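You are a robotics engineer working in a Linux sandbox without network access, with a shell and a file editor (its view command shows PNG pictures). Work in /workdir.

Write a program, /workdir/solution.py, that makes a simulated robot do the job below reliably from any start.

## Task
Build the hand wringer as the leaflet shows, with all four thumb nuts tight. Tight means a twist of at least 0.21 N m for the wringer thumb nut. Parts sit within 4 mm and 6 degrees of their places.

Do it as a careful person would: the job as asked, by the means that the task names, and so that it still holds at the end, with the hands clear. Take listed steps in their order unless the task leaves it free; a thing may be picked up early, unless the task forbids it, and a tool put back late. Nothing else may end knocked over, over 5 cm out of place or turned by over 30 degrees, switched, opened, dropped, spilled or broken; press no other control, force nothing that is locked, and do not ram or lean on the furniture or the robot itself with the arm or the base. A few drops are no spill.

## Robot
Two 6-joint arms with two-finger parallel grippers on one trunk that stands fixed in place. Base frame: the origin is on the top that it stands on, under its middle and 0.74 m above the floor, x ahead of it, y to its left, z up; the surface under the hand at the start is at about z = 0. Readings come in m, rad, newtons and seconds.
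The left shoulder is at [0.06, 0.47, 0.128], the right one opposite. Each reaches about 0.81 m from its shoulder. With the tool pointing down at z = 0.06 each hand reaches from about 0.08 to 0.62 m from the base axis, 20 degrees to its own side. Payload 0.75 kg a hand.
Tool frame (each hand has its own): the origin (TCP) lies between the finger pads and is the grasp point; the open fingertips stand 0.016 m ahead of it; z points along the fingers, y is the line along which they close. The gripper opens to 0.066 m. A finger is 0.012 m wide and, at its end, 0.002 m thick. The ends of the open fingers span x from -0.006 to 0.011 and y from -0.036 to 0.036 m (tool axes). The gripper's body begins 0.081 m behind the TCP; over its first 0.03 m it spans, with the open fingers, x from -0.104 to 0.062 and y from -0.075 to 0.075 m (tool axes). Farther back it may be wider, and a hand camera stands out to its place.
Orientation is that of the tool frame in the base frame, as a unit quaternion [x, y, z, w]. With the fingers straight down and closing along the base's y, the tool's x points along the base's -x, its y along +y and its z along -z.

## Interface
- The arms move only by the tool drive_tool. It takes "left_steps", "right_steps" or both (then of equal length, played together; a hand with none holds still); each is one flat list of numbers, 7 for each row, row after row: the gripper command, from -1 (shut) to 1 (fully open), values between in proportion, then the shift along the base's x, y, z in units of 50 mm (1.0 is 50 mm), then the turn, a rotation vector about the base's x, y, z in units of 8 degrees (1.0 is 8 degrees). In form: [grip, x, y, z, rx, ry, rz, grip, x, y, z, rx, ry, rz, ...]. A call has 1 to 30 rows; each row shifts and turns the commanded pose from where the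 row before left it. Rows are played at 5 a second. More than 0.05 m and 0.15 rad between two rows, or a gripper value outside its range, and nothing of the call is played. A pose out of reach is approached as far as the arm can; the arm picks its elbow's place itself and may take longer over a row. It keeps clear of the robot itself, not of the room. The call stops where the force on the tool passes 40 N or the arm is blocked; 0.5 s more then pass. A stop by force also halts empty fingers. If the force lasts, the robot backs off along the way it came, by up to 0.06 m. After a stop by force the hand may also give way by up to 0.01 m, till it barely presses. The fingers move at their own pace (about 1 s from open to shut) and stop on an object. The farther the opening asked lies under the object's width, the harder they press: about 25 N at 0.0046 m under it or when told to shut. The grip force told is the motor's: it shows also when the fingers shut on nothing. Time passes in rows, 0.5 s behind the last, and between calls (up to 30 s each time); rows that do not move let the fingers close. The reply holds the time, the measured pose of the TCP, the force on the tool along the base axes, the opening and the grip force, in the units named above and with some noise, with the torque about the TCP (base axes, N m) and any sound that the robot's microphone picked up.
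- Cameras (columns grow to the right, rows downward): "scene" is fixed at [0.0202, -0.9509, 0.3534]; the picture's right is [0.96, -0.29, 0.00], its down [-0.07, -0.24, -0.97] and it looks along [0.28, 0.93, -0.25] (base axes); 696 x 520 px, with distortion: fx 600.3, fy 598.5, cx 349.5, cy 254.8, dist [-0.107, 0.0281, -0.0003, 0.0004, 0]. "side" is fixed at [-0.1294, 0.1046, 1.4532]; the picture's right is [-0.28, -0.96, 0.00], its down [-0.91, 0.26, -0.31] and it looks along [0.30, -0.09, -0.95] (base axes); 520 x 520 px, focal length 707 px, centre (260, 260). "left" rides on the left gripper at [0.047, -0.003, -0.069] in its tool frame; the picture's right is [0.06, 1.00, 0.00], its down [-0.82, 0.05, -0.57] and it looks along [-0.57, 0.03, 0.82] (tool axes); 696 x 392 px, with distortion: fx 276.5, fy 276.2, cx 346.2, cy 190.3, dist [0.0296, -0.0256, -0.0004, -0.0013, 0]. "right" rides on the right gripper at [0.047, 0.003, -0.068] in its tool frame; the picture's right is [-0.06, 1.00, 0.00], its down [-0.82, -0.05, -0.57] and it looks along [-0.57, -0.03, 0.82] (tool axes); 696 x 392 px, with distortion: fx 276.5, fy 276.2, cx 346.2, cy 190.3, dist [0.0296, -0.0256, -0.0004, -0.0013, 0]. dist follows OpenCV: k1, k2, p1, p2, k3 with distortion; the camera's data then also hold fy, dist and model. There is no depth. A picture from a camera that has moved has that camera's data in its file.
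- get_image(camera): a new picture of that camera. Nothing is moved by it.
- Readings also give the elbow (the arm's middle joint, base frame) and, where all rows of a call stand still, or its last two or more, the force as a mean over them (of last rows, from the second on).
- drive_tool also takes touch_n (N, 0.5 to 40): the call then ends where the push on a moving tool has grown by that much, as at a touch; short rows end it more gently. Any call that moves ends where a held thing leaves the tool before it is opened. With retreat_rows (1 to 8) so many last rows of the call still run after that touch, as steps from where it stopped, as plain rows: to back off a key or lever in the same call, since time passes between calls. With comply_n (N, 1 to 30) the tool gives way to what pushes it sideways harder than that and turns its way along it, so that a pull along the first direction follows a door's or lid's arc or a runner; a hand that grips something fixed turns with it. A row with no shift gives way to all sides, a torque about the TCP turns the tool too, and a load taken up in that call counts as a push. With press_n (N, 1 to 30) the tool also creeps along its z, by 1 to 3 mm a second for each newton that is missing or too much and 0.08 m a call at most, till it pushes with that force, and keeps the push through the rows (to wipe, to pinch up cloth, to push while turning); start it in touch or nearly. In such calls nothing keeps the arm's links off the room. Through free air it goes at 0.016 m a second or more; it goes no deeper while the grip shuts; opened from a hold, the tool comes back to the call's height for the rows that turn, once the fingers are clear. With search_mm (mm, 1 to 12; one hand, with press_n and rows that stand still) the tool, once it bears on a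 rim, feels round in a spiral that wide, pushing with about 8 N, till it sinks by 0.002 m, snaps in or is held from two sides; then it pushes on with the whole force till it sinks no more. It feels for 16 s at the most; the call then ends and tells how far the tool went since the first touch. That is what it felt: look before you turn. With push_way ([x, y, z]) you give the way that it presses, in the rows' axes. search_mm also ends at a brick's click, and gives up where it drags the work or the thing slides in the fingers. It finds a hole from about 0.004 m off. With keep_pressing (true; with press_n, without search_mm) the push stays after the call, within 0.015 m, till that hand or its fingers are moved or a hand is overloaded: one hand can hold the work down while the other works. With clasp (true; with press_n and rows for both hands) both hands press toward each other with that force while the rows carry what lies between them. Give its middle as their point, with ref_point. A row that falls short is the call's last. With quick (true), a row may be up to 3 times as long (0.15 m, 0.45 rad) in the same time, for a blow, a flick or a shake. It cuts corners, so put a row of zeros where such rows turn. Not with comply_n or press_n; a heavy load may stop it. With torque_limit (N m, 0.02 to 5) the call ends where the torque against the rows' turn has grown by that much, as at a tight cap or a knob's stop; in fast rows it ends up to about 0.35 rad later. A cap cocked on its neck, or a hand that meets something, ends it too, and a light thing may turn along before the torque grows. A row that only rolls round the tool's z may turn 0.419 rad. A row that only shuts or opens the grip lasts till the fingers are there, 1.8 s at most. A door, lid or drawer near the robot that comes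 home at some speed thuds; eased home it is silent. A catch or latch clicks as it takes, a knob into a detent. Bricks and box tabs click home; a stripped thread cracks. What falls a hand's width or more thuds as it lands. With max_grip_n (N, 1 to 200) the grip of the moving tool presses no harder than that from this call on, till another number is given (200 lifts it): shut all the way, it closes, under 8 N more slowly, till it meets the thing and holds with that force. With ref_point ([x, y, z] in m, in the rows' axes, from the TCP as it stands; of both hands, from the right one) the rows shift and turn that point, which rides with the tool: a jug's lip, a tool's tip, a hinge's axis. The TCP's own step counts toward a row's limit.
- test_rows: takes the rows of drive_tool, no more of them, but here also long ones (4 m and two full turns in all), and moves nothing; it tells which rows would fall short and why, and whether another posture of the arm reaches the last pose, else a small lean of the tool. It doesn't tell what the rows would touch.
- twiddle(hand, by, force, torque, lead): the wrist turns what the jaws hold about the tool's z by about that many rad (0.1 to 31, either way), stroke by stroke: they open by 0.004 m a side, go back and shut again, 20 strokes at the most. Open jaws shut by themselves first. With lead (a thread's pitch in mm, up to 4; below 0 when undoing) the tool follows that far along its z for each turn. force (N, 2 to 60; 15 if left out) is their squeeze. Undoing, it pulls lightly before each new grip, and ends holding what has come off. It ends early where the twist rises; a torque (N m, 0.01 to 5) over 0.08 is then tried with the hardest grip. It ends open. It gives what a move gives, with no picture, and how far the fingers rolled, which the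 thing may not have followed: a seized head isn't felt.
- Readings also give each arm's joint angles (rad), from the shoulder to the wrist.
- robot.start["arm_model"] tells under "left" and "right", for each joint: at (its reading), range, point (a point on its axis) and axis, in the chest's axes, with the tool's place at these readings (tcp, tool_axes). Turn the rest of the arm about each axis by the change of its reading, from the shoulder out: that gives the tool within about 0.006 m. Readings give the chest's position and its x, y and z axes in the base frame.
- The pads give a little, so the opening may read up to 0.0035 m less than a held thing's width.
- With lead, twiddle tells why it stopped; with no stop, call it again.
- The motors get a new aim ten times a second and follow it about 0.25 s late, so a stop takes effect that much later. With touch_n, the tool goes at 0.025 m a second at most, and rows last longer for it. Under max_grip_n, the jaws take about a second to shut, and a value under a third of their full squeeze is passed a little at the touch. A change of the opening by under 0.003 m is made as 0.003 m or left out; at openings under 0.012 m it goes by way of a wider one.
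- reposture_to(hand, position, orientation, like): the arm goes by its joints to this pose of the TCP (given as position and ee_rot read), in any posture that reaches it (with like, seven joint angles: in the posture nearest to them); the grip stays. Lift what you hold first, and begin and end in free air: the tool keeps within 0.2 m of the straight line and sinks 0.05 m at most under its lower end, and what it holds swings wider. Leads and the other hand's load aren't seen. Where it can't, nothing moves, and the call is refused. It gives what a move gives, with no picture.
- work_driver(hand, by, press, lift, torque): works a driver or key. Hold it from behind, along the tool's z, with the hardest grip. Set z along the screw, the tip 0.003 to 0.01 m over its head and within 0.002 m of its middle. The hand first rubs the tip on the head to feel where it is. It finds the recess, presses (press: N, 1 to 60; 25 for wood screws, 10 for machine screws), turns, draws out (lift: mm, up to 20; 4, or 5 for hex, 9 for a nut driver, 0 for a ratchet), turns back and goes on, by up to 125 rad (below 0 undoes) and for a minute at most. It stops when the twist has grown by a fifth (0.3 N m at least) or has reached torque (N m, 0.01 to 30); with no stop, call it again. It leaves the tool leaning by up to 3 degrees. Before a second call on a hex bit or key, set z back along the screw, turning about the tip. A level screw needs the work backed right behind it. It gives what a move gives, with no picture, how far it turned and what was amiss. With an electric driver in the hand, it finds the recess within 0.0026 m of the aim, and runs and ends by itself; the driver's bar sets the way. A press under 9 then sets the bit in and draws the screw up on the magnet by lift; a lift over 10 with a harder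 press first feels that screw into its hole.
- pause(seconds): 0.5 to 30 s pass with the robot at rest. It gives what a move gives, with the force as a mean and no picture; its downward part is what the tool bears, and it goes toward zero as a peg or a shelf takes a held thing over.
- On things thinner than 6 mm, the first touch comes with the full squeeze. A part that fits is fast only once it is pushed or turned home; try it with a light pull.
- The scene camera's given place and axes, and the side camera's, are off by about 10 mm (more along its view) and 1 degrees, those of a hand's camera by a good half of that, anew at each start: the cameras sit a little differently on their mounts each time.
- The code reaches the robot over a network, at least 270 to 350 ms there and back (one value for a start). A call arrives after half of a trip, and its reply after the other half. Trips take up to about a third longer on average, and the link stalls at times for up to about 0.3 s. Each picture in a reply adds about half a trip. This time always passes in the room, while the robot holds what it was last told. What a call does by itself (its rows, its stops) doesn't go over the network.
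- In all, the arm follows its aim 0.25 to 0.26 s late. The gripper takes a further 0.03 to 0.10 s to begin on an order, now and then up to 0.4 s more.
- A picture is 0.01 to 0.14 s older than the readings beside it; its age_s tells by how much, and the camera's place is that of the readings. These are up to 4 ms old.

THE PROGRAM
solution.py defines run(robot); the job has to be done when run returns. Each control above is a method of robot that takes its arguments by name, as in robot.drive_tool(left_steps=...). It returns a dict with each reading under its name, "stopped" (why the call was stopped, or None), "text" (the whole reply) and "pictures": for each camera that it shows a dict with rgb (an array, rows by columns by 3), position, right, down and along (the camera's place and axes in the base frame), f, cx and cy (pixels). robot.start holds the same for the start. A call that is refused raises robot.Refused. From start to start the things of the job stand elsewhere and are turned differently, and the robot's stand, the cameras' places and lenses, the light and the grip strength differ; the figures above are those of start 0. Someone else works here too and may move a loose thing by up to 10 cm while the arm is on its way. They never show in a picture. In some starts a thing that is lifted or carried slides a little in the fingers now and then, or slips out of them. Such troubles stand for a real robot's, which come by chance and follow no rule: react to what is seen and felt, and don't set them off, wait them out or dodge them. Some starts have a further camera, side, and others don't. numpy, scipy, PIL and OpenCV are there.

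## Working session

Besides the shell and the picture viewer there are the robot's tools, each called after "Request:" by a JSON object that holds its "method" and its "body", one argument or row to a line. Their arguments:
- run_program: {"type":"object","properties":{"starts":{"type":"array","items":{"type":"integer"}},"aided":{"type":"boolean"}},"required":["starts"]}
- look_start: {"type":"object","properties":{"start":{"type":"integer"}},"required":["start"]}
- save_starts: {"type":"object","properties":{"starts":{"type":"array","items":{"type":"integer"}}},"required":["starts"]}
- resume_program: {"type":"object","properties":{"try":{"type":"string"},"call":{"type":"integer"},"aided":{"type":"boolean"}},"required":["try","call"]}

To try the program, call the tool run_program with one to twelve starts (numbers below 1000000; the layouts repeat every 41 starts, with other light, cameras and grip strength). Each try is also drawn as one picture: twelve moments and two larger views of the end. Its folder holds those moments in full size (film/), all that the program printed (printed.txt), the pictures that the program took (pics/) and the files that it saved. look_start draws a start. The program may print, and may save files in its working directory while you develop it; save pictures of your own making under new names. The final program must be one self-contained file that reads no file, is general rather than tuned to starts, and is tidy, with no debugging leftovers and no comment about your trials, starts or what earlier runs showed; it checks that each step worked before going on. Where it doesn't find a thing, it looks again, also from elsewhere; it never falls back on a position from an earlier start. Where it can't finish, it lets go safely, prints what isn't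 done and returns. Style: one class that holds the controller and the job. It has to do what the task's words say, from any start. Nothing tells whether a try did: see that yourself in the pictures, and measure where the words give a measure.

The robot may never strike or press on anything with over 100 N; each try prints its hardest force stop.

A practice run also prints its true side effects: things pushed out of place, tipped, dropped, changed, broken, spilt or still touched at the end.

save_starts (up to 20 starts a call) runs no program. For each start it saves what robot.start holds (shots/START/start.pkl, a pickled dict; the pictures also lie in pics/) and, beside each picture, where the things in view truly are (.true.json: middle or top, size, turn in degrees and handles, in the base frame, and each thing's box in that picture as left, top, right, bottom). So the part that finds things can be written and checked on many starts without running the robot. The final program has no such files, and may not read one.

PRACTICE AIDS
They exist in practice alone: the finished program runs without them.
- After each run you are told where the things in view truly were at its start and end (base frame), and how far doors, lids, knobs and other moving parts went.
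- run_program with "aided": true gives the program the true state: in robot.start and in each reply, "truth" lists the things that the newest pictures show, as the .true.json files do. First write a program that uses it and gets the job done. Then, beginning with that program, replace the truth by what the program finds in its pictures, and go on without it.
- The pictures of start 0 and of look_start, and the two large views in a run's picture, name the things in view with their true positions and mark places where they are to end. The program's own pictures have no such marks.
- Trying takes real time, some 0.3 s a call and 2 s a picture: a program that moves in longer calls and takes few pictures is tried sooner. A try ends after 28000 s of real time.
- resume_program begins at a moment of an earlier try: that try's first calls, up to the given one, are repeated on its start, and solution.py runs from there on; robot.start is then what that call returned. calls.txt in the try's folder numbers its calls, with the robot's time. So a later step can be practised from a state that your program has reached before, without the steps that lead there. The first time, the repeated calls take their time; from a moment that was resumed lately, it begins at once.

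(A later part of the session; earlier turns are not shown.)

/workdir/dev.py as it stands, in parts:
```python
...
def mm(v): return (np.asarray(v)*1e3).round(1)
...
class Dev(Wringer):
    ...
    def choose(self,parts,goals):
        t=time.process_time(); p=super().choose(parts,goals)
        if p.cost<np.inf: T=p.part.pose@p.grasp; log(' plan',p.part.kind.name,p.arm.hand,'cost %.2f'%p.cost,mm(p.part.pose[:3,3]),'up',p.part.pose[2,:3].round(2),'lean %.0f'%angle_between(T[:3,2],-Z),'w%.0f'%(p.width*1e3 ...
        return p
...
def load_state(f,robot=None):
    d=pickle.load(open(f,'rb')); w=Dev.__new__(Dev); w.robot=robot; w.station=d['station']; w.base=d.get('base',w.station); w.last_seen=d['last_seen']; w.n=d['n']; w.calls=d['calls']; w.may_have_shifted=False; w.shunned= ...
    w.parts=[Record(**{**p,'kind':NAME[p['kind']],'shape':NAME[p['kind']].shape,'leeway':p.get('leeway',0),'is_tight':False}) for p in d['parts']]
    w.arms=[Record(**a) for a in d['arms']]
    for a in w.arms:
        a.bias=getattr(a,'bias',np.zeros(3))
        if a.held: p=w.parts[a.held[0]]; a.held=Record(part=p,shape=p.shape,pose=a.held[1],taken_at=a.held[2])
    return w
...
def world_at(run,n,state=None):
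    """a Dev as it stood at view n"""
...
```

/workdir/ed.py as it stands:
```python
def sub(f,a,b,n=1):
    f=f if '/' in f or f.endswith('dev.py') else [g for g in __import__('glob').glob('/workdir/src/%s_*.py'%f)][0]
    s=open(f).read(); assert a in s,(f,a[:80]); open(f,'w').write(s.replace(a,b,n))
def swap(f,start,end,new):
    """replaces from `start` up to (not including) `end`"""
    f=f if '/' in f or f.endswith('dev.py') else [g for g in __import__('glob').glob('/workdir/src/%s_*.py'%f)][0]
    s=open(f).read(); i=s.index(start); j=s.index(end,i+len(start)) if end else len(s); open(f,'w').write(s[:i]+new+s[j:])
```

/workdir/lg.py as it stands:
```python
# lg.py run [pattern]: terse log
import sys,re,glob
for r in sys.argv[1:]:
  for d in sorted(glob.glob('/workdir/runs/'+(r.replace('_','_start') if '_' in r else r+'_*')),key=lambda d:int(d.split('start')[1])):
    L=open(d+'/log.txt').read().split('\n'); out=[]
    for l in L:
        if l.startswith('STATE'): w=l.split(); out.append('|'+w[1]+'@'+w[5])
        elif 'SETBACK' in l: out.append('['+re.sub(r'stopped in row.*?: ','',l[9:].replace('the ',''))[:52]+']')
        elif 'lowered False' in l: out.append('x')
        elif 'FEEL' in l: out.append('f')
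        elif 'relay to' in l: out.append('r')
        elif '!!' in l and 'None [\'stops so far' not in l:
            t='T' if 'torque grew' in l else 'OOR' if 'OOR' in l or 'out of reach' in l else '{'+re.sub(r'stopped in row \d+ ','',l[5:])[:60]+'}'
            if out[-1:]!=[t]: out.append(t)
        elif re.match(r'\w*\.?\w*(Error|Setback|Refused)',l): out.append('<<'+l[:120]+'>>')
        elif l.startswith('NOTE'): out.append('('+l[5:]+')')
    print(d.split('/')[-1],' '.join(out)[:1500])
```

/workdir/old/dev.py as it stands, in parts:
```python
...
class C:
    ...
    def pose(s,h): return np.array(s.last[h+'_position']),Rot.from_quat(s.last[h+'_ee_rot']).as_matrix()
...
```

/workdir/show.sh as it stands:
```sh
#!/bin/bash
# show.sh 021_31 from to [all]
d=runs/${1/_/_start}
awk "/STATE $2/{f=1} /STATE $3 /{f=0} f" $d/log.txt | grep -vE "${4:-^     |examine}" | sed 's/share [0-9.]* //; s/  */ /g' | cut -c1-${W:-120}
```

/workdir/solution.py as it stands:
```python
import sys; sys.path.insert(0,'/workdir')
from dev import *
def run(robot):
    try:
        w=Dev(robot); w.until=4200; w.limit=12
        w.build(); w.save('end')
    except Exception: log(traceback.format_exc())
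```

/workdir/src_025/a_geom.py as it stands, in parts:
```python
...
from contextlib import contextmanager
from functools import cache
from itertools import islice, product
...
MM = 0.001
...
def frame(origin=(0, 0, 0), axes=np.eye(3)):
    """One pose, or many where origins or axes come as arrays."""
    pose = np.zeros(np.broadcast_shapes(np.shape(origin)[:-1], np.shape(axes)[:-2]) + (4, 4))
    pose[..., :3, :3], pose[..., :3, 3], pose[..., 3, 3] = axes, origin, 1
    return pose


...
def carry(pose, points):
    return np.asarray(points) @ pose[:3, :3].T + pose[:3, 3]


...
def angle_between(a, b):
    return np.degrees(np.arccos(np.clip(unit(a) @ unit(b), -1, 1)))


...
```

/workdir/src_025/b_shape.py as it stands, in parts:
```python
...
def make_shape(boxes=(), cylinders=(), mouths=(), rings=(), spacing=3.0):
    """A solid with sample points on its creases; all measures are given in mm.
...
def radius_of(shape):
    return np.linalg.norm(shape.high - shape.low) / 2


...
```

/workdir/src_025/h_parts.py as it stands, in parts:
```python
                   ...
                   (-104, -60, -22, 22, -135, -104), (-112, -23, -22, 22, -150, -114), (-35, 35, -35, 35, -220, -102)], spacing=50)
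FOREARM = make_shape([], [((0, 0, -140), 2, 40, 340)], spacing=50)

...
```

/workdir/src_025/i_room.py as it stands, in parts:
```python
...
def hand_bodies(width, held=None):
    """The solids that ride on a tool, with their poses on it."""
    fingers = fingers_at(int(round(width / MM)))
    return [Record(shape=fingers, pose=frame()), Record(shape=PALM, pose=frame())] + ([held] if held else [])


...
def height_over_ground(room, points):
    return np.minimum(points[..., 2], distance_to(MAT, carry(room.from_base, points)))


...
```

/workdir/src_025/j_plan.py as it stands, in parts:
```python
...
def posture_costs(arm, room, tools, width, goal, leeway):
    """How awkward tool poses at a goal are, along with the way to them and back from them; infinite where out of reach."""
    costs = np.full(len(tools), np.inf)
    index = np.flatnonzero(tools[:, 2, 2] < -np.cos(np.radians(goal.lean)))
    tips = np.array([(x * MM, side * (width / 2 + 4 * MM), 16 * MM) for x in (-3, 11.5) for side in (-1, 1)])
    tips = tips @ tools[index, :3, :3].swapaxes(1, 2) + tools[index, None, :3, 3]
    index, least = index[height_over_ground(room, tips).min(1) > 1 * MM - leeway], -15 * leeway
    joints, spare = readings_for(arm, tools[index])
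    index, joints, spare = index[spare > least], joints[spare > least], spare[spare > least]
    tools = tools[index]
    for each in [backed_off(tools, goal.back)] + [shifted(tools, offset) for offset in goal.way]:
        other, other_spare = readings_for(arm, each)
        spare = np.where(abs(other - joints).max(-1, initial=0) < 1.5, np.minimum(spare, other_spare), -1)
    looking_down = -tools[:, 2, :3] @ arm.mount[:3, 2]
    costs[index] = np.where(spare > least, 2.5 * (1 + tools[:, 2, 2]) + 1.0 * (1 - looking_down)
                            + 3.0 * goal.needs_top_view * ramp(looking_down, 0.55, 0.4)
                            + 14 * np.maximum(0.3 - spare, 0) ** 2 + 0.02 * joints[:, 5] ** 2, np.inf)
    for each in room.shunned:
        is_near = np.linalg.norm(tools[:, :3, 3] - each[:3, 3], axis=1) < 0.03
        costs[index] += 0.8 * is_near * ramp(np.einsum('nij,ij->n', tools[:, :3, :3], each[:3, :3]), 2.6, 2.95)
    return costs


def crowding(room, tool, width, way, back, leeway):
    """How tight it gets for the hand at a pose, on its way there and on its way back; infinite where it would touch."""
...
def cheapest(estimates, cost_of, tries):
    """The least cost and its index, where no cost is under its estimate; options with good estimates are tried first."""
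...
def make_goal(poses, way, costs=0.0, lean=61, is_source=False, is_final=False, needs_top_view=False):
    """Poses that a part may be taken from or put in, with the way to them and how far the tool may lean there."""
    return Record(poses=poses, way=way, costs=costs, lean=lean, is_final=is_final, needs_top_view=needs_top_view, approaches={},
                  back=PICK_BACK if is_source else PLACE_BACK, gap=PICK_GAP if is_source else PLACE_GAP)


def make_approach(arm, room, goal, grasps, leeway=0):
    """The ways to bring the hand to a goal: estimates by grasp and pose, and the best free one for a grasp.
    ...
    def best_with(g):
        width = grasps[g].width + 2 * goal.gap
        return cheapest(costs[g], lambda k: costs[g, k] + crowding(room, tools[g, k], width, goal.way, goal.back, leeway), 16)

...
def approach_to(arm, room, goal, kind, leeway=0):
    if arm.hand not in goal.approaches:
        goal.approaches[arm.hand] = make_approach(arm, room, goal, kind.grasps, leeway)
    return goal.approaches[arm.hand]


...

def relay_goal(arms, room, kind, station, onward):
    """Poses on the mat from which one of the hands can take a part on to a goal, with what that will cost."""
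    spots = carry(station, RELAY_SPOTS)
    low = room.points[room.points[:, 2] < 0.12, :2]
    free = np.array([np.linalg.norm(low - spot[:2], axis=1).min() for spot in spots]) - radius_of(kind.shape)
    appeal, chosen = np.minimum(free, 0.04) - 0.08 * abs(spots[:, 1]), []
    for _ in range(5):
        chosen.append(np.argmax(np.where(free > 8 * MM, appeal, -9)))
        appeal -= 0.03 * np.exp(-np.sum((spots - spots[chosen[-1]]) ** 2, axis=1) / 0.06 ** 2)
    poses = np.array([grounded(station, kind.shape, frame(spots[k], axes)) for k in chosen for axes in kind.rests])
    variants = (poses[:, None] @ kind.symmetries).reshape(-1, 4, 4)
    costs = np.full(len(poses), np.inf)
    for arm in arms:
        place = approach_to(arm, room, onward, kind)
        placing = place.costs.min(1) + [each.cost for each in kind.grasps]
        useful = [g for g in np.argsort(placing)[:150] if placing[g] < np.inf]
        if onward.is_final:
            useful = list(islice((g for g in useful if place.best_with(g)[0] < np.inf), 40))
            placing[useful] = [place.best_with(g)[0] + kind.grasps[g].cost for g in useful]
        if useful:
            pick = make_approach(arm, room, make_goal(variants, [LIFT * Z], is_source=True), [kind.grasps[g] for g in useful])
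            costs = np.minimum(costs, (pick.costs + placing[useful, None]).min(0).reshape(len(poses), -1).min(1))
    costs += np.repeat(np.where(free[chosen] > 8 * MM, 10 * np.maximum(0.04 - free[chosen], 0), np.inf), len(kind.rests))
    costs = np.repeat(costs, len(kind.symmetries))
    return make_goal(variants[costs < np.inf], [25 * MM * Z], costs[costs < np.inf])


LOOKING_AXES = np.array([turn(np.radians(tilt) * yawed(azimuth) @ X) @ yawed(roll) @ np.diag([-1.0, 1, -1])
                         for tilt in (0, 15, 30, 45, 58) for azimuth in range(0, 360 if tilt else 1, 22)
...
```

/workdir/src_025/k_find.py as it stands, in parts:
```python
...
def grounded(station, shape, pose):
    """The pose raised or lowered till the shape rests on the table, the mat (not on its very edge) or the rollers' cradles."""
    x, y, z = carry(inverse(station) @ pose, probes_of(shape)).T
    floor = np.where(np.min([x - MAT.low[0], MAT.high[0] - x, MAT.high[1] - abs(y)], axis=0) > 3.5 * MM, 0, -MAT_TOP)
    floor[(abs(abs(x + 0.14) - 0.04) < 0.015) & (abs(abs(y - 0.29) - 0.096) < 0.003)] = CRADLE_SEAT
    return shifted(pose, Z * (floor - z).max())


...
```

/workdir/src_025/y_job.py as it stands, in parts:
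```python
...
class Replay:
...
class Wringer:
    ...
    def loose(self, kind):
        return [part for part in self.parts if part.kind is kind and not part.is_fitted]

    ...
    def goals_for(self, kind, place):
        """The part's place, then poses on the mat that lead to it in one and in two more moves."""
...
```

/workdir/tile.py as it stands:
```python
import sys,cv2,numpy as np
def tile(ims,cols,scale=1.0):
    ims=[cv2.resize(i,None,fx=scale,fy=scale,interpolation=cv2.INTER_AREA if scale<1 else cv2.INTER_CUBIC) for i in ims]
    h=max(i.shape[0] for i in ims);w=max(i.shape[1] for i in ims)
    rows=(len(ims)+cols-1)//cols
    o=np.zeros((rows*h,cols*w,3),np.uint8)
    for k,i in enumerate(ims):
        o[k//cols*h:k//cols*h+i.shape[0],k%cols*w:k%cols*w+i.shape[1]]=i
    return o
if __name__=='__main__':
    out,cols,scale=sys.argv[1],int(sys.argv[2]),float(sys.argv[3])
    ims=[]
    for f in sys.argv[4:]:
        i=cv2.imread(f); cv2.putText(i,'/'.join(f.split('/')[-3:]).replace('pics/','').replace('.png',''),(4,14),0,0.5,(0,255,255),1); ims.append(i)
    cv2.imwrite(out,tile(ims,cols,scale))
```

```bash
cd /workdir && cat > /tmp/n7.py <<'EOF'
import sys; sys.path.insert(0,'/workdir')
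from dev import *
w,A,v=world_at('025_71',127)
p=w.loose(BUFFER)[0]
room=w.room()
goals=list(w.goals_for(BUFFER,BUFFER.places[3])); g=goals[1]
up=abs(g.poses[:,2,2])>.9
for a in w.arms:
    pl=approach_to(a,room,g,BUFFER)
    for k,G in enumerate(BUFFER.grasps):
        pitch=round(np.degrees(np.arctan2(G.pose[0,2],-G.pose[2,2])))
        c=np.where(up,pl.costs[k],np.inf)
        if abs(pitch)>50 and c.min()<99:
            out=[]
            for j in np.argsort(c)[:5]:
                T=g.poses[j]@G.pose; out.append((round(c[j],1),round(crowding(room,T,25*MM,g.way,g.back,0),1),*[float(mm(height_over_ground(room,carry(T,b.shape.corners)).min())) for b in hand_bodies(25*MM)]))
            print(a.hand,pitch,round(G.cost,1),np.array(out).tolist())
EOF
python /tmp/n7.py; rm -f log.txt fits.pkl
```

```text
left -60 0.1 [[1.9, inf, 1.6, -18.8], [1.9, inf, 1.6, -18.8], [1.9, inf, 1.6, -18.8], [1.9, inf, 1.6, -18.8], [1.9, inf, 1.6, -18.8]]
left -60 0.3 [[1.9, inf, 2.6, -17.8], [1.9, inf, 2.6, -17.8], [1.9, inf, 2.6, -17.8], [1.9, inf, 2.6, -17.8], [1.9, inf, 2.6, -17.8]]
left -60 0.5 [[1.9, inf, 3.6, -16.8], [1.9, inf, 3.6, -16.8], [1.9, inf, 3.6, -16.8], [1.9, inf, 3.6, -16.8], [1.9, inf, 3.6, -16.8]]
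left -60 0.5 [[3.0, inf, 1.4, -3.0], [3.0, inf, 1.4, -3.0], [3.0, inf, 1.4, 6.0], [3.0, inf, 1.4, -3.0], [3.0, inf, 1.4, -3.0]]
left 60 0.1 [[1.9, inf, 1.6, -18.8], [1.9, inf, 1.6, -18.8], [1.9, inf, 1.6, -18.8], [1.9, inf, 1.6, -18.8], [1.9, inf, 1.6, -18.8]]
left 60 0.3 [[1.9, inf, 2.6, -17.8], [1.9, inf, 2.6, -17.8], [1.9, inf, 2.6, -17.8], [1.9, inf, 2.6, -17.8], [1.9, inf, 2.6, -17.8]]
left 60 0.5 [[3.0, inf, 1.4, -3.0], [3.0, inf, 1.4, -3.0], [3.0, inf, 1.4, 6.0], [3.0, inf, 1.4, -3.0], [3.0, inf, 1.4, -3.0]]
left 60 0.5 [[1.9, inf, 3.6, -16.8], [1.9, inf, 3.6, -16.8], [1.9, inf, 3.6, -16.8], [1.9, inf, 3.6, -16.8], [1.9, inf, 3.6, -16.8]]
right -60 0.1 [[1.9, inf, 1.6, -18.8], [1.9, inf, 1.6, -18.8], [1.9, inf, 1.6, -18.8], [1.9, inf, 1.6, -18.8], [1.9, inf, 1.6, -18.8]]
right -60 0.3 [[1.9, inf, 2.6, -17.8], [1.9, inf, 2.6, -17.8], [1.9, inf, 2.6, -17.8], [1.9, inf, 2.6, -17.8], [1.9, inf, 2.6, -17.8]]
right -60 0.5 [[1.9, inf, 3.6, -16.8], [1.9, inf, 3.6, -16.8], [1.9, inf, 3.6, -16.8], [1.9, inf, 3.6, -16.8], [1.9, inf, 3.6, -16.8]]
right -60 0.5 [[3.0, inf, 1.4, 6.0], [3.0, inf, 1.4, 6.0], [3.0, inf, 1.4, -3.0], [3.0, inf, 1.4, -3.0], [3.0, inf, 1.4, 6.0]]
right 60 0.1 [[1.9, inf, 1.6, -18.8], [1.9, inf, 1.6, -18.8], [1.9, inf, 1.6, -18.8], [1.9, inf, 1.6, -18.8], [1.9, inf, 1.6, -18.8]]
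right 60 0.3 [[1.9, inf, 2.6, -17.8], [1.9, inf, 2.6, -17.8], [1.9, inf, 2.6, -17.8], [1.9, inf, 2.6, -17.8], [1.9, inf, 2.6, -17.8]]
right 60 0.5 [[3.0, inf, 1.4, 6.0], [3.0, inf, 1.4, 6.0], [3.0, inf, 1.4, -3.0], [3.0, inf, 1.4, -3.0], [3.0, inf, 1.4, 6.0]]
right 60 0.5 [[1.9, inf, 3.6, -16.8], [1.9, inf, 3.6, -16.8], [1.9, inf, 3.6, -16.8], [1.9, inf, 3.6, -16.8], [1.9, inf, 3.6, -16.8]]
```

```bash
cd /workdir && cat > /tmp/e1.py <<'EOF'
import sys; sys.path.insert(0,'/workdir')
from ed import *
sub('j',"""    tips = np.array([(x * MM, side * (width / 2 + 4 * MM), 16 * MM) for x in (-3, 11.5) for side in (-1, 1)])
    tips = tips @ tools[index, :3, :3].swapaxes(1, 2) + tools[index, None, :3, 3]
    index, least = index[height_over_ground(room, tips).min(1) > 1 * MM - leeway], -15 * leeway
""","""    corners = [(x, width / MM / 2 + 4, 16) for x in (-3, 11.5)] + PALM_CORNERS
    corners = np.array([(x, side * y, z) for x, y, z in corners for side in (-1, 1)]) * MM
    corners = corners @ tools[index, :3, :3].swapaxes(1, 2) + tools[index, None, :3, 3]
    index, least = index[height_over_ground(room, corners).min(1) > 1 * MM - leeway], -15 * leeway
""")
sub('h',"FOREARM = make_shape(","PALM_CORNERS = [(64, 14, -66), (-104, 22, -104), (-112, 22, -114)]\nFOREARM = make_shape(")
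swap('j',"def relay_goal(","LOOKING_AXES =",'''def onward_costs(arm, room, kind, variants, onward):
    """What it costs one hand to take a part on to a goal, for each of some poses that are given in all their symmetries."""
    place = approach_to(arm, room, onward, kind)
    placing = place.costs.min(1) + [each.cost for each in kind.grasps]
    useful = [g for g in np.argsort(placing)[:150] if placing[g] < np.inf]
    if onward.is_final:
        useful = list(islice((g for g in useful if place.best_with(g)[0] < np.inf), 40))
        placing[useful] = [place.best_with(g)[0] + kind.grasps[g].cost for g in useful]
    if not useful:
        return np.full(len(variants), np.inf)
    grasps, source = [kind.grasps[g] for g in useful], make_goal(variants.reshape(-1, 4, 4), [LIFT * Z], is_source=True)
    estimates = (make_approach(arm, room, source, grasps).costs + placing[useful, None]).reshape(len(grasps), *variants.shape[:2])

    def cost_of(p, index):
        g, s = divmod(index, variants.shape[1])
        width = grasps[g].width + 2 * PICK_GAP
        return estimates[g, p, s] + crowding(room, variants[p, s] @ grasps[g].pose, width, source.way, PICK_BACK, 0)

    return np.array([cheapest(estimates[:, p].ravel(), partial(cost_of, p), 6)[0] for p in range(len(variants))])


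def relay_goal(arms, room, kind, station, onward):
    """Poses on the mat from which one of the hands can take a part on to a goal, with what that will cost."""
    spots = carry(station, RELAY_SPOTS)
    low = room.points[room.points[:, 2] < 0.12, :2]
    free = np.array([np.linalg.norm(low - spot[:2], axis=1).min() for spot in spots]) - radius_of(kind.shape)
    appeal, chosen = np.minimum(free, 0.04) - 0.08 * abs(spots[:, 1]), []
    for _ in range(5):
        chosen.append(np.argmax(np.where(free > 8 * MM, appeal, -9)))
        appeal -= 0.03 * np.exp(-np.sum((spots - spots[chosen[-1]]) ** 2, axis=1) / 0.06 ** 2)
    poses = np.array([grounded(station, kind.shape, frame(spots[k], axes)) for k in chosen for axes in kind.rests])
    variants = poses[:, None] @ kind.symmetries
    costs = np.min([onward_costs(arm, room, kind, variants, onward) for arm in arms], axis=0)
    costs += np.repeat(np.where(free[chosen] > 8 * MM, 10 * np.maximum(0.04 - free[chosen], 0), np.inf), len(kind.rests))
    return make_goal(variants[costs < np.inf].reshape(-1, 4, 4), [25 * MM * Z], np.repeat(costs[costs < np.inf], len(kind.symmetries)))


''')
sub('a',"from functools import cache","from functools import cache, partial")
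EOF
python /tmp/e1.py && ./build.sh /tmp/chk.py && head -20 src/a_geom.py && cat vis.py | head -20
cat > /tmp/n6.py <<'EOF'
import sys; sys.path.insert(0,'/workdir')
from dev import *
w,A,v=world_at('025_71',127)
p=w.loose(BUFFER)[0]
for it in range(3):
    t=time.process_time()
    goals=Replay(w.goals_for(BUFFER,BUFFER.places[3])); room=w.room()
    plan=w.choose([p],goals); T=p.pose@plan.grasp
    print(mm(p.pose[:3,3]),p.pose[:3,2].round(2),plan.arm.hand,round(plan.cost,2),'lean',angle_between(T[:3,2],-Z),'cpu',time.process_time()-t)
    best=(np.inf,)
    for m,g in enumerate(goals):
        c,i=make_approach(plan.arm,room,g,[Record(pose=plan.grasp,width=plan.width)],2.5*MM).best_with(0)
        best=min(best,(c+2.5*m,m,g.poses[i]),key=lambda e:e[0])
        if best[0]<2.5*(m+2): break
    print('  ->',round(best[0],2),best[1],mm(best[2][:3,3]),best[2][:3,2].round(2))
    if best[1]==0: break
    p.pose=best[2]
EOF
python /tmp/n6.py; rm -f log.txt fits.pkl
```

```text
"""Builds the hand wringer with two arms, guided by the cameras on the hands."""
from collections import Counter
from contextlib import contextmanager
from functools import cache, partial
from itertools import islice, product
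from types import SimpleNamespace as Record

import cv2
import numpy as np
from scipy.optimize import least_squares
from scipy.spatial.transform import Rotation

MM = 0.001
X, Y, Z = np.eye(3)
MAT_TOP = 9 * MM
MOVING_JOINTS = [0, 1, 3, 4, 5, 6]


# ---------------------------------------------------------------- rigid motions

import glob
for f in sorted(glob.glob('/workdir/src/[a-y]_*.py')): exec(compile(open(f).read(),f,'exec'))
import pickle,json
from tile import tile
np.set_printoptions(precision=3,suppress=True,linewidth=200)
def draw(view,items,scale=2,gamma=0.8,dim=False):
    im=(255*(view.rgb[...,::-1]/255)**gamma).astype(np.uint8)
    if dim: im[~view.usable]//=2; im[~view.usable,0]+=60
    im=cv2.resize(im,None,fx=scale,fy=scale,interpolation=cv2.INTER_CUBIC)
    for px,col in items:
        for p in px:
            if abs(p).max()<5000: cv2.circle(im,tuple(int(v) for v in ((p+.5)*scale-.5)*16),12,col,-1,cv2.LINE_AA,4)
    return im
def around(v,shape,pose,scale=3,size=160,covers=(),text='',extra=(),dim=False):
    c=project(v,pose[:3,3]); im=draw(v,[(visible_edges(v,shape,pose,covers).pixels,(0,255,0)),*extra],scale,dim=dim)
    x,y=(np.clip(c-size/2,0,np.array(v.usable.shape[::-1])-size)*scale).astype(int); im=im[y:y+int(size*scale),x:x+int(size*scale)].copy()
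    cv2.putText(im,text,(3,14),0,.45,(255,255,0),1); return im
def loadlog(run):
    L=pickle.load(open(glob.glob('/workdir/runs/%s/log.pkl'%run)[0],'rb')); out=[]; last=None
    for e in L:
[273.3   4.   17.6] [-0.5  -0.86  0.11] right 6.85 lean 6.43463870523733 cpu 2.543675682
  -> 6.33 1 [234.  -56.9  17.8] [-0.5  -0.87  0.  ]
[234.  -56.9  17.8] [-0.5  -0.87  0.  ] left 3.64 lean 45.00000000020463 cpu 0.05868562499999985
  -> 0.89 0 [395.7 -96.5 135.8] [ 0.  0. -1.]
```

```bash
cd /workdir && cat > /tmp/n8.py <<'EOF'
import sys,glob,os; sys.path.insert(0,'/workdir')
from dev import *
import dev
dev.log=lambda *a:None
def chain(w,kind,place):
    out=[]
    for it in range(6):
        goals=Replay(w.goals_for(kind,place)); plan=Wringer.choose(w,w.loose(kind),goals)
        if plan.cost==np.inf: out.append('inf'); return out
        p=plan.part; w.parts=[q for q in w.parts if q is not p]; room=w.room(); w.parts.append(p)
        best=(np.inf,)
        for m,g in enumerate(goals):
            c,i=make_approach(plan.arm,room,g,[Record(pose=plan.grasp,width=plan.width)],2.5*MM).best_with(0)
            best=min(best,(c+2.5*m,m,g.poses[i]),key=lambda e:e[0])
            if best[0]<2.5*(m+2): break
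        out.append('%s%.1f'%(plan.arm.hand[0],plan.cost)); p.pose=best[2]
        if best[1]==0: p.is_fitted=True; p.pose=w.base@place; return out
    return out+['LOOP']
for d in sorted(glob.glob('/workdir/runs/%s'%sys.argv[1])):
    if not os.path.exists(d+'/state_tall0.pkl'): continue
    w=load_state(d+'/state_tall0.pkl'); t=time.process_time(); res=[]
    for kind in LEAFLET_ORDER[2:]:
        for place in kind.places:
            if w.loose(kind): res.append(kind.name[:2]+':'+'>'.join(chain(w,kind,place)))
    print(d[-11:],'cpu %.0f'%(time.process_time()-t),' '.join(res),flush=True)
EOF
mkdir -p /tmp/oldv && sed 's#/workdir/src/#/workdir/src_025/#' vis.py > /tmp/oldv/vis.py && sed "s#sys.path.insert(0,'/workdir')#sys.path[:0]=['/tmp/oldv','/workdir']#" /tmp/n8.py > /tmp/n8o.py
(OMP_NUM_THREADS=1 python /tmp/n8.py '025_*' > /tmp/n8.new 2>&1 &) ; OMP_NUM_THREADS=1 python /tmp/n8o.py '025_*' > /tmp/n8.old 2>&1; sleep 45; paste -d'\n' /tmp/n8.old /tmp/n8.new
```

```text
025_start64 cpu 18 ta:r4.6>l1.4 ta:r1.3 pr:l0.9 sh:r4.5>l1.5 sh:r1.5 ru:l1.0 ru:l1.4 ru:r0.7 ru:r0.7 yo:l1.4 th:l2.0 th:r2.1 th:r0.8 th:r1.2
025_start64 cpu 20 ta:r4.6>l1.4 ta:r1.3 pr:l0.9 sh:r4.6>l1.5 sh:r1.5 ru:l1.0 ru:l1.4 ru:r0.7 ru:r0.7 yo:l1.4 th:l2.0 th:r2.1 th:r0.8 th:r1.2
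025_start65 cpu 20 ta:r4.5>l1.4 ta:r1.4 pr:l0.9 sh:r4.7>l1.5 sh:r9.0>r3.2 ru:r3.8>l0.8 ru:r2.1 ru:r0.7 ru:r6.2>l4.8 yo:l1.4 th:r1.9 th:r1.9 th:r0.8 th:r1.7
025_start65 cpu 27 ta:r4.5>l1.4 ta:r1.4 pr:l0.9 sh:r4.8>l1.5 sh:r9.0>r3.2 ru:r4.1>l0.8 ru:r2.1 ru:r0.7 ru:r6.8>l3.7 yo:l1.4 th:r1.9 th:r1.9 th:r0.8 th:r1.7
025_start66 cpu 14 ta:r6.4>l2.3 ta:inf pr:l1.7 sh:l3.4 sh:r1.4 ru:l1.4 ru:r1.7 ru:r3.6 ru:r3.6 yo:l2.1 th:l1.1 th:r1.3 th:r0.6 th:r0.6
025_start66 cpu 19 ta:r6.4>l2.3 ta:inf pr:l1.7 sh:l3.4 sh:r1.4 ru:l1.4 ru:r1.7 ru:r3.6 ru:r3.6 yo:l2.1 th:l1.1 th:r1.3 th:r0.6 th:r0.6
025_start67 cpu 13 ta:r4.6>l1.4 ta:r1.4 pr:l0.9 sh:r4.6>l1.5 sh:r1.5 ru:l1.0 ru:r2.2 ru:r2.9 ru:r3.6 yo:l1.4 th:l1.5 th:r1.9 th:r0.9 th:r0.7
025_start67 cpu 14 ta:r4.6>l1.4 ta:r1.4 pr:l0.9 sh:r4.6>l1.5 sh:r1.5 ru:l1.0 ru:r2.2 ru:r2.9 ru:r3.6 yo:l1.4 th:l1.5 th:r1.9 th:r0.9 th:r0.7
025_start68 cpu 20 ta:r4.6>l1.4 ta:r1.5 pr:l0.9 sh:r4.6>l1.5 sh:r1.4 ru:l1.8 ru:r2.2 ru:r0.7 ru:r0.7 yo:l1.6 th:r2.1 th:r2.3 th:r0.8 th:r1.2
025_start68 cpu 21 ta:r4.6>l1.4 ta:r1.5 pr:l0.9 sh:r4.6>l1.5 sh:r1.4 ru:l1.8 ru:r2.2 ru:r0.7 ru:r0.7 yo:l1.6 th:r2.1 th:r2.3 th:r0.8 th:r1.2
025_start69 cpu 20 ta:r4.6>l1.4 ta:r1.4 pr:l0.7 sh:r4.6>l1.5 sh:r1.4 ru:l1.7 ru:r2.1 ru:r0.7 ru:r0.7 yo:l1.3 th:l1.7 th:r2.1 th:r0.8 th:r0.7
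025_start69 cpu 21 ta:r4.6>l1.4 ta:r1.4 pr:l0.7 sh:r4.6>l1.5 sh:r1.4 ru:l1.7 ru:r2.1 ru:r0.7 ru:r0.7 yo:l1.3 th:l1.7 th:r2.1 th:r0.8 th:r0.7
025_start70 cpu 22 ta:r4.6>l1.4 ta:inf pr:l0.8 sh:r4.5>l1.5 sh:r1.4 ru:l0.7 ru:l1.0 ru:r0.7 ru:r0.7 yo:l3.3 th:l1.1 th:r1.5 th:r0.7 th:r0.7
025_start70 cpu 28 ta:r4.6>l1.4 ta:inf pr:l0.8 sh:r4.6>l1.5 sh:r1.4 ru:l0.7 ru:l1.0 ru:r0.7 ru:r0.7 yo:l3.3 th:l1.1 th:r1.5 th:r0.7 th:r0.7
025_start71 cpu 11 ta:l1.4 ta:r1.3 pr:l0.7 sh:l1.7 sh:r1.4 ru:l2.6 ru:r2.2 ru:r3.6 ru:r6.2>l3.6 yo:l1.8 th:l1.5 th:r2.3 th:r0.8 th:r0.7
025_start71 cpu 12 ta:l1.4 ta:r1.3 pr:l0.7 sh:l1.7 sh:r1.4 ru:l2.6 ru:r2.2 ru:r3.6 ru:r6.9>l3.6 yo:l1.8 th:l1.5 th:r2.3 th:r0.8 th:r0.7
025_start72 cpu 13 ta:l2.8 ta:r1.3 pr:l0.7 sh:r4.5>l1.5 sh:r1.4 ru:l2.3 ru:r2.2 ru:r0.8 ru:r3.6 yo:l1.2 th:l1.0 th:l1.0 th:r0.9 th:r0.9
025_start72 cpu 14 ta:l2.8 ta:r1.3 pr:l0.7 sh:r4.6>l1.5 sh:r1.4 ru:l2.3 ru:r2.2 ru:r0.8 ru:r3.6 yo:l1.2 th:l1.0 th:l1.0 th:r0.9 th:r0.9
025_start73 cpu 16 ta:r4.5>l1.4 ta:r1.4 pr:l0.7 sh:r4.5>l1.5 sh:r1.5 ru:l1.8 ru:l1.8 ru:r0.7 ru:r5.6 yo:l1.5 th:r2.6 th:r2.1 th:r0.8 th:r7.1>r2.4
025_start73 cpu 19 ta:r4.5>l1.4 ta:r1.4 pr:l0.7 sh:r4.6>l1.5 sh:r1.5 ru:l1.8 ru:l1.8 ru:r0.7 ru:r5.6 yo:l1.5 th:r2.6 th:r2.1 th:r0.8 th:r7.3>r2.4
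025_start74 cpu 16 ta:r4.5>l1.4 ta:r1.3 pr:l0.6 sh:r4.5>l1.5 sh:r1.5 ru:l1.0 ru:l1.5 ru:r0.7 ru:r3.9 yo:l1.3 th:r2.1 th:r1.7 th:r0.8 th:r0.7
025_start74 cpu 18 ta:r4.5>l1.4 ta:r1.3 pr:l0.6 sh:r4.6>l1.5 sh:r1.5 ru:l1.0 ru:l1.5 ru:r0.7 ru:r3.9 yo:l1.3 th:r2.1 th:r1.7 th:r0.8 th:r0.7
025_start75 cpu 15 ta:r4.6>l1.4 ta:r1.4 pr:l0.7 sh:r4.6>l1.5 sh:r1.5 ru:r3.3 ru:r2.2 ru:r0.8 ru:r0.7 yo:l1.4 th:l2.3 th:r2.3 th:r0.9 th:r2.8
025_start75 cpu 17 ta:r4.6>l1.4 ta:r1.4 pr:l0.7 sh:r4.6>l1.5 sh:r1.5 ru:r3.3 ru:r2.2 ru:r0.8 ru:r0.7 yo:l1.4 th:l2.3 th:r2.3 th:r0.9 th:r2.8
```

```bash
cd /workdir && ./show.sh 025_69 drip0 drive0 'crept' | cut -c1-170; python lg.py 025 | cut -c1-260
```

```text
STATE drip0 call 49 t 147 cpu 53
 plan drip pan right cost 1.91 [228.1 62.8 18.7] up [ 0. -0. 1.] lean 8 w3 cpu 3.3
 r t=157 #50 n21 err [-0.7 0.6 0.2] [ 3.5 2.5 -5.6 -5.5 3.9 9.7] [-3.2 -9.1 -1.2] w65.9 
 examine v24 drip pan True 0.67 [-5.8 -2.6 0. ] [ 0.1 -0. -0.1]
 r t=162 #52 n13 err [ 0.8 -0.6 -0.8] [-0.3 3.5 -4.2 -4.1 6.6 2.9] [0.2 0. 2.6] w14.4 
 confirm v25 drip pan True 0.43 [0. 0. 0.] [0. 0. 0.]
 r t=165 #54 n7 err [-1. -0.3 -0.2] [ 0.1 -0. 0.5 4.5 1.8 -4. ] [-0.5 -0.1 3. ] w14.4 
 r t=167 #55 n6 err [ 0.6 0.1 -0.6] [ 0.3 -0.2 2.5 -4.1 -5.2 2.1] [0.7 1.5 3.1] w14.4 
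 r t=169 #56 n3 err [0. 0. 0.] [ 1.6 0.2 -0.6 -5. 0.4 2.2] [-0.4 -0.1 3.3] w14.4 
 r open 0.0 -> w1.9 f25.4
 r t=172 #58 n4 err [-0.6 -0. 0.7] [ 0.2 -0.6 -1.3 2.6 2.9 -6.2] [ 0.2 -0.2 -3.5] w1.9 
 grip v26r 0.45 [-0.1 0.7 0.3] [-0.5 -0.7 0.5] T[ 5.8 0.6 -0.8] t0
 r t=175 #60 n6 err [ 1.4 -0.3 -0.5] [-4.9 -1.3 4.2 5.6 -5.8 -0.4] [ 3.6 10.8 -0.3] w1.9 
 grip v27r 0.50 same T[ 5.8 0.5 -1.2] t0
 aim v27 [ 1. -0.7 -1.1] [ 0. 0.1 -0. ] lean 7 off [-48.4 14.3 19.4]
 r t=178 #62 n5 err [-0.2 -0.2 -0.2] [-0.2 2.6 -3.9 1. 6. 2.8] [-0.3 1.3 2. ] w1.9 
 r t=181 #63 n13 err [-0.5 -0.6 -2.3] [ 1.1 1.9 3.6 -2.9 -0.3 2.3] [-2.2 -1.6 1.7] w1.9 
 r t=184 #64 n6 err [-0.1 0.6 1.1] [ 1.4 -1.2 -1.5 -1.8 -0.2 -0.1] [0.5 0.3 2. ] w1.9 
 r t=186 #65 n6 err [-0.1 0.4 -0.5] [-0.3 -1.7 5.2 2.6 -6.6 -2.9] [1.4 0.9 2.5] w1.9 
 entry [-0.1 0.5 -0.5] [ 0.2 -0. 0.1]
 r t=191 #66 n19 err [-0.5 -0.9 0.8] [-0.1 -0.4 -2.5 -0.4 8.2 -2.2] [ 8.6 13.8 -1.7] w1.9 
 r t=192 #67 n4 err [-0.5 -0.8 -0.3] [-0.7 -2.9 6.3 1.8 -2.2 -4.8] [-1. 0.4 3.3] w1.9 
 grip v28r 0.55 [-0. 0.1 -0.1] [-0.3 0.2 0.1] T[ 5.7 1. -0.8] t1
 r t=196 #69 n5 err [-0.4 -0.6 -2.2] [ 0.9 3.8 -0.1 -2.6 2. 1. ] [2.1 3. 1.7] w1.9 
 r t=198 #70 n6 err [ 1.1 -0.6 1.9] [-3.7 -5.1 3.6 4.8 -3.4 0. ] [0.8 0. 2.2] w1.9 
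 r t=200 #71 n5 err [-1.3 0.3 -0.9] [ 1.6 3.3 -3.4 1.8 5.6 -4.9] [-0.7 -0.4 2.2] w1.9 
 r t=202 #72 n6 err [1.1 0.5 0.7] [ 1.1 0.7 -3.5 -6.3 -1.3 5.2] [1.4 0.5 2.4] w1.9 
 r t=204 #73 n2 err [1.1 0.9 3.7] [ 0.3 -7.3 1.9 -2.5 -6.9 0.1] [3.1 4.4 7.3] w2.2 
 grip v29r 0.55 [ 0.1 0. -3. ] [ 1.1 0.1 -0. ] T[ 6.1 0.9 -1.9] t3
 lowered True [1.3 0. 5.1] [ 0.1 -1.5 -0.1]
 r open 11.2 -> w11.1 f0.5
 r t=211 #76 n22 err [-0.2 0.1 0.4] [ 1.6 1.3 -3.9 -3.7 4.9 -4.3] [ 4.6 10.1 0. ] w11.1 
 r t=214 #77 n8 err [-0.2 0.1 2.1] [-0.4 -0.7 -6.7 3.2 6.7 0.5] [ 0.2 -0.9 -3.1] w11.1 
 r open 66.0 -> w65.9 f0.1
 inplace v30 True 0.36 [-0.3 -0.1 0.7] [ 1. -0.7 -0.1] T[8.3 0.2 1.9] t3
025_start64 |cal@48 |drip0@121 |drive0@193 |tall0@256 r |tall1@357 |pressure0@418 |short0@484 r |short1@568 |rubber0@616 |rubber1@688 |rubber2@743 |rubber3@801 |yoke0@858 [yoke is no longer where it was] [yoke is no longer where it was] f f |thumb0@973 |thumb1
025_start65 |cal@45 |drip0@160 |drive0@235 |tall0@301 r |tall1@394 |pressure0@451 |short0@510 r |short1@605 [short bearing block lies otherwise than it seemed] f |rubber0@672 r [rubber buffer is no longer where it was] r |rubber1@853 |rubber2@912 [fingers did 
025_start66 |cal@46 |drip0@146 |drive0@208 |tall0@279 r |tall1@376 [no hand can get at a tall bearing block] (makeroom tall bearing block) r |pressure0@487 |short0@546 |short1@601 |rubber0@661 |rubber1@738 |rubber2@795 |rubber3@849 |yoke0@902 [yoke is no longe
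025_start67 |cal@43 |drip0@138 |drive0@201 |tall0@255 r |tall1@346 |pressure0@399 |short0@459 [short bearing block lies otherwise than it seemed] r |short1@548 f f f |rubber0@637 |rubber1@707 |rubber2@760 |rubber3@809 r [rubber buffer lies otherwise than it se
025_start68 |cal@48 |drip0@119 |drive0@199 |tall0@260 r |tall1@348 |pressure0@408 |short0@474 r |short1@568 |rubber0@626 |rubber1@704 |rubber2@763 |rubber3@816 |yoke0@871 |thumb0@928 |thumb1@974 |thumb2@1022 |thumb3@1070 |spin@1119 (spun) |spin@1279 (spun) |sp
025_start69 |cal@48 |drip0@147 |drive0@216 |tall0@279 r |tall1@371 |pressure0@436 |short0@498 [short bearing block is no longer where it was] [short bearing block is not in fingers as it should b] {#211 (right hand): the held thing left the tool; the command} 
025_start70 |cal@46 |drip0@143 [drip pan is no longer where it was] |drive0@238 |tall0@301 r f f |tall1@421 [no hand can get at a tall bearing block] (makeroom tall bearing block) [no hand can get at a tall bearing block] (makeroom tall bearing block) r f |pre
025_start71 |cal@46 |drip0@141 [base of wringer does not show where it was] (base [0.0.0.][0.0.0.]) [base of wringer does not show where it was] (base [0.0.0.][0.0.0.]) [base of wringer does not show where it was] (base [0.0.0.][0.0.0.]) [base of wringer does 
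025_start72 |cal@46 |drip0@140 |drive0@207 |tall0@272 |tall1@319 |pressure0@369 |short0@434 r |short1@520 |rubber0@574 [rubber buffer is no longer where it was] r x [rubber buffer has shifted too far in fingers] |rubber1@765 |rubber2@826 [rubber buffer lies ot
025_start73 |cal@50 |drip0@148 [drip pan is no longer where it was] (aside thumb) [thumb nut is no longer where it was] |drive0@279 |tall0@346 r f |tall1@447 |pressure0@512 |short0@573 r f |short1@663 |rubber0@717 |rubber1@785 |rubber2@846 |rubber3@900 OOR [fi
025_start74 |cal@49 |drip0@115 |drive0@189 |tall0@250 r |tall1@339 |pressure0@399 |short0@458 r |short1@544 |rubber0@598 |rubber1@667 |rubber2@713 x x [rubber buffer has shifted too far in fingers] |rubber3@882 r r |yoke0@1011 |thumb0@1068 |thumb1@1114 |thumb2
025_start75 |cal@44 |drip0@166 |drive0@226 |tall0@286 r |tall1@379 |pressure0@444 |short0@509 [short bearing block is no longer where it was] r f |short1@604 f |rubber0@683 |rubber1@743 |rubber2@801 |rubber3@854 |yoke0@920 f f |thumb0@995 f |thumb1@1040 |thumb
```

```bash
cd /workdir && cat w9.py; for d in runs/02[345]_*; do echo -n "$(basename $d) "; ./show.sh $(basename $d | sed 's/start//') drip0 drive0 crept | grep -E 'lowered|inplace' | tr '\n' ' ' | cut -c1-220; echo; done
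```

```text
import sys,glob,pickle,numpy as np
for d in sorted(glob.glob('runs/%s_start*'%sys.argv[1])):
    last={}
    for f in sorted(glob.glob(d+'/view*.pkl')):
        v=pickle.load(open(f,'rb'))
        if v['station'] is None: continue
        fitted={k for k,P,ft in v['parts'] if ft}
        for t in v['truth'] or []:
            c=np.array(t['centre'])*1e3
            if abs(c[0]-424)<45 and c[2]>25:
                key=t['name']+('%+d'%np.sign(c[1]-np.round(v['station'][1,3]*1e3)) if 'block' in t['name'] else '')
                if 'buffer' in key or 'nut' in key: continue
                last[key]=(c,t.get('tilt'),t.get('yaw'))
    if 'wringer yoke' not in last: print(d,'no yoke'); continue
    o=last['wringer yoke'][0]*(1,1,0)
    print(d[5:],' '.join('%s(%.1f %.1f %.1f t%s)'%(k.split()[0][:4],*(c-o),t) for k,(c,t,y) in sorted(last.items())))
023_start41  lowered True [0. 0.5 0.3] [-0.2 0.3 0.2]  inplace v26 True 0.62 [ 0.1 -0.3 0.5] [-0.2 -1.6 0.2] T[ 3.8 -3.3 -0.1] t0 

023_start42  lowered True [ 0.7 -3. 4.7] [-0.8 -0.4 0. ]  inplace v26 True 0.52 [ 0.9 1. -0.4] [-0.3 1. -0. ] T[ 0.4 0.5 -0.1] t0 

023_start43  lowered True [0.6 0.2 0.4] [-0. 0. 0.2]  inplace v30 True 0.63 [ 0.9 -0. 0.6] [ 0.3 -1. 0.4] T[-8.2 -0.8 -0.1] t0 

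023_start44  lowered True [-0.6 1.4 -1.8] [ 1.3 -0.1 0.2]  inplace v52 True 0.63 [-0.3 -1.2 2.7] [0.7 0.6 0.3] T[ 6.2 0.7 -0.1] t0 

023_start45  lowered True [ 0.3 0. -0.8] [-3.3 0.2 0.1]  inplace v40 True 0.61 [-1.4 0.4 2.4] [0.1 0.4 0.2] T[-0.8 8.1 -0.1] t0 

023_start46  lowered True [-0.5 0.7 3.3] [0.3 0.1 0. ]  inplace v31 True 0.58 [-0.2 0.3 1.1] [-0.3 -0.7 -0.1] T[-0.9 -0.8 -0.1] t0 

023_start47  lowered True [ 2.4 -0.7 4.4] [-0.3 -0.3 0.1]  inplace v28 True 0.45 [-1.7 -1.4 2.1] [ 0.9 -0.4 0.1] T[ 1.5 -4.2 -0.1] t0 

023_start48  lowered True [ 0.7 -0.4 -0.2] [1.7 0.2 0.3]  inplace v26 True 0.50 [0.1 0.4 0.6] [-0.1 -0.7 0.7] T[ 3.8 1.6 -0.1] t0 

023_start49  lowered True [1. 0.9 0.8] [0.4 0.4 0.2]  inplace v26 True 0.46 [-1.4 -0.4 1.8] [-1. -0.8 -0.2] T[ 0.3 0.5 -0.1] t0 

023_start50  lowered True [ 0.6 0.8 -2.6] [ 0. -0.3 0.3]  inplace v31 True 0.63 [0.6 0.4 0.4] [ 0.3 -1.3 0.5] T[ 2.6 -0.1 -0.1] t0 

023_start51  lowered True [ 0.5 -0.3 4.4] [ 0.4 -0.7 -0.2]  inplace v39 True 0.61 [-1.4 1.2 2.1] [-0.4 -0.3 -0.1] T[ 1.9 0.6 -0.1] t0 

023_start52  lowered True [1.8 0.5 0.8] [-0. -0.4 -0.4]  inplace v27 True 0.42 [-1.1 0. 0.5] [ 1.2 -0.4 -0.1] T[ 4.2 -4.6 -0.1] t0 

024_start48  lowered True [ 0.4 -0.4 -1.1] [ 0.5 -0.2 -0.1]  inplace v26 True 0.51 [0.2 0.9 0.7] [ 0.1 -0.5 0.2] T[ 3.7 2.6 -0.1] t0 

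024_start53  lowered True [-0.2 -1.1 3.5] [-0.2 0.2 0. ]  inplace v66 True 0.58 [-0.3 -1.1 1.7] [ 0.6 -1.4 -0. ] T[-2.7 -7.8 -0.1] t0 

024_start54  lowered True [ 0.2 -1.1 -2.5] [ 0.9 -0.1 -0.1]  inplace v26 True 0.60 [ 0.2 -0.6 2.4] [ 0.1 -0.4 0.1] T[ 0.7 -2.8 -0.1] t0 

024_start55  lowered True [-1. 0.3 -1.6] [0.1 0.2 0. ]  inplace v33 True 0.63 [ 0.8 -0.3 -1.7] [-1.6 1.9 -0.8] T[ 2. -0.3 -0.1] t0 

024_start56  lowered True [-0.1 1.9 -0.2] [ 0.3 -0.1 -0.1]  inplace v31 True 0.54 [-0.8 -0.4 0.8] [-0.2 -0.9 -0.4] T[ 3.7 5.5 -0.1] t0 

024_start57  lowered True [ 0.8 -0.4 -1.6] [-0. 0. 0.]  inplace v26 True 0.54 [ 1.2 -0.2 -1.8] [ 0.1 1.3 -0. ] T[ 1.6 -2.3 -0.1] t0 

024_start58  lowered True [ 0.3 0.5 -0.9] [ 0. -0.1 0.1]  inplace v26 True 0.63 [ 0.4 -0.3 0.4] [ 0.1 -1.4 0.2] T[-0.5 -0.9 -0.1] t0 

024_start59  lowered True [-0.5 1.6 -0.7] [ 1.5 0.4 -0.2]  inplace v33 True 0.62 [-0.9 0.4 1.4] [-0.4 -0.5 -0.2] T[-5.5 7.5 -0.1] t0 

024_start60  lowered True [ 0.2 -0.7 1.7] [-0.2 0.2 0.2]  inplace v27 True 0.57 [ 1.6 -0.5 0.2] [-0.1 0. 0.1] T[ 1.5 -5.6 -0.1] t0 

024_start61  lowered True [ 0.3 -0.4 -0.1] [0.1 0.3 0.3]  inplace v30 True 0.61 [ 1.6 -1.2 0.7] [-0.1 -1.1 0.3] T[ 1.8 -4.1 -0.1] t0 

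024_start62  lowered True [ 0.5 -1. 1.6] [-0.1 -0.3 0.2]  inplace v54 True 0.63 [-0.1 0.3 1.8] [-0.4 -0.2 0. ] T[-3.1 4.7 -0.1] t0 

024_start63  lowered True [ 0.4 0.2 -1. ] [-0.1 -0.3 0.1]  inplace v31 True 0.58 [ 0.8 -0.3 0.2] [-0.1 -1. 0.1] T[-4.2 0.1 -0.1] t0 

025_start64  lowered True [ 0.3 -0.9 5. ] [-0.2 -0.6 0.4]  inplace v26 True 0.59 [-0.1 -0.5 1.6] [-0.2 -0.6 0.3] T[ 1.2 2.1 -0.1] t0 

025_start65  lowered True [-0.6 0. 0.1] [-0.1 0.3 -0.2]  inplace v32 True 0.52 [ 0.2 -0.5 -0.2] [-0.2 -1.3 -0.1] T[-3.8 7.1 -0.1] t0 

025_start66  lowered True [ 1.3 -0.1 -2.2] [-0.1 -0.3 0. ]  inplace v30 True 0.57 [ 1.3 -0.5 0.1] [ 0.1 -0.9 0.1] T[-0.2 5. -0.1] t0 

025_start67  lowered True [-0.4 0.3 -0.3] [-0. -0.4 -0.1]  inplace v30 True 0.66 [-1.2 0.6 1. ] [ 0.5 -1. 0.1] T[-6.6 0.1 -0.1] t0 

025_start68  lowered True [ 1. -1.6 -1.4] [-0.2 -0. -0.1]  inplace v26 True 0.61 [-1.2 -0.7 2.2] [ 0.7 0.1 -0.1] T[-6. 7.1 -0.1] t0 

025_start69  lowered True [1.3 0. 5.1] [ 0.1 -1.5 -0.1]  inplace v30 True 0.36 [-0.3 -0.1 0.7] [ 1. -0.7 -0.1] T[8.3 0.2 1.9] t3 

025_start70  lowered True [-0.2 1.9 0.6] [0.1 0.3 0.1]  inplace v32 True 0.62 [-0.8 -0.1 1. ] [-0.5 0. 0.1] T[-1.9 0.1 -0.1] t0 

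025_start71  lowered True [ 0. -1.3 1.4] [-0.5 -0.4 -0.2]  inplace v54 True 0.60 [-0.9 -0. 1.7] [ 0.4 -0.7 -0. ] T[-1.3 -2.7 -0.1] t0 

025_start72  lowered True [-0. -0. -0.9] [-0.2 0.1 0.1]  inplace v30 True 0.62 [-0.2 -0.4 1. ] [ 0.7 -1. 0.3] T[-0.6 -3.8 -0.1] t0 

025_start73  lowered True [ 0.5 0.1 -0.3] [-0. -0.7 0.2]  inplace v35 True 0.60 [ 0.9 -1.8 0.2] [ 0.3 0.3 -0. ] T[ 5.4 -0.3 -0.1] t0 

025_start74  lowered True [ 0.5 0.5 -0.7] [-0.1 0.1 -0.1]  inplace v26 True 0.61 [-0.1 0.1 1.4] [-0.2 -0.9 -0.2] T[ 4.1 -1.1 -0.1] t0 

025_start75  lowered True [-0.3 0.3 1.2] [0. 0.2 0.1]  inplace v34 True 0.60 [-0.1 -0.8 1.9] [-0.4 -0.7 -0.1] T[-3.3 -5.4 -0.1] t0 
```

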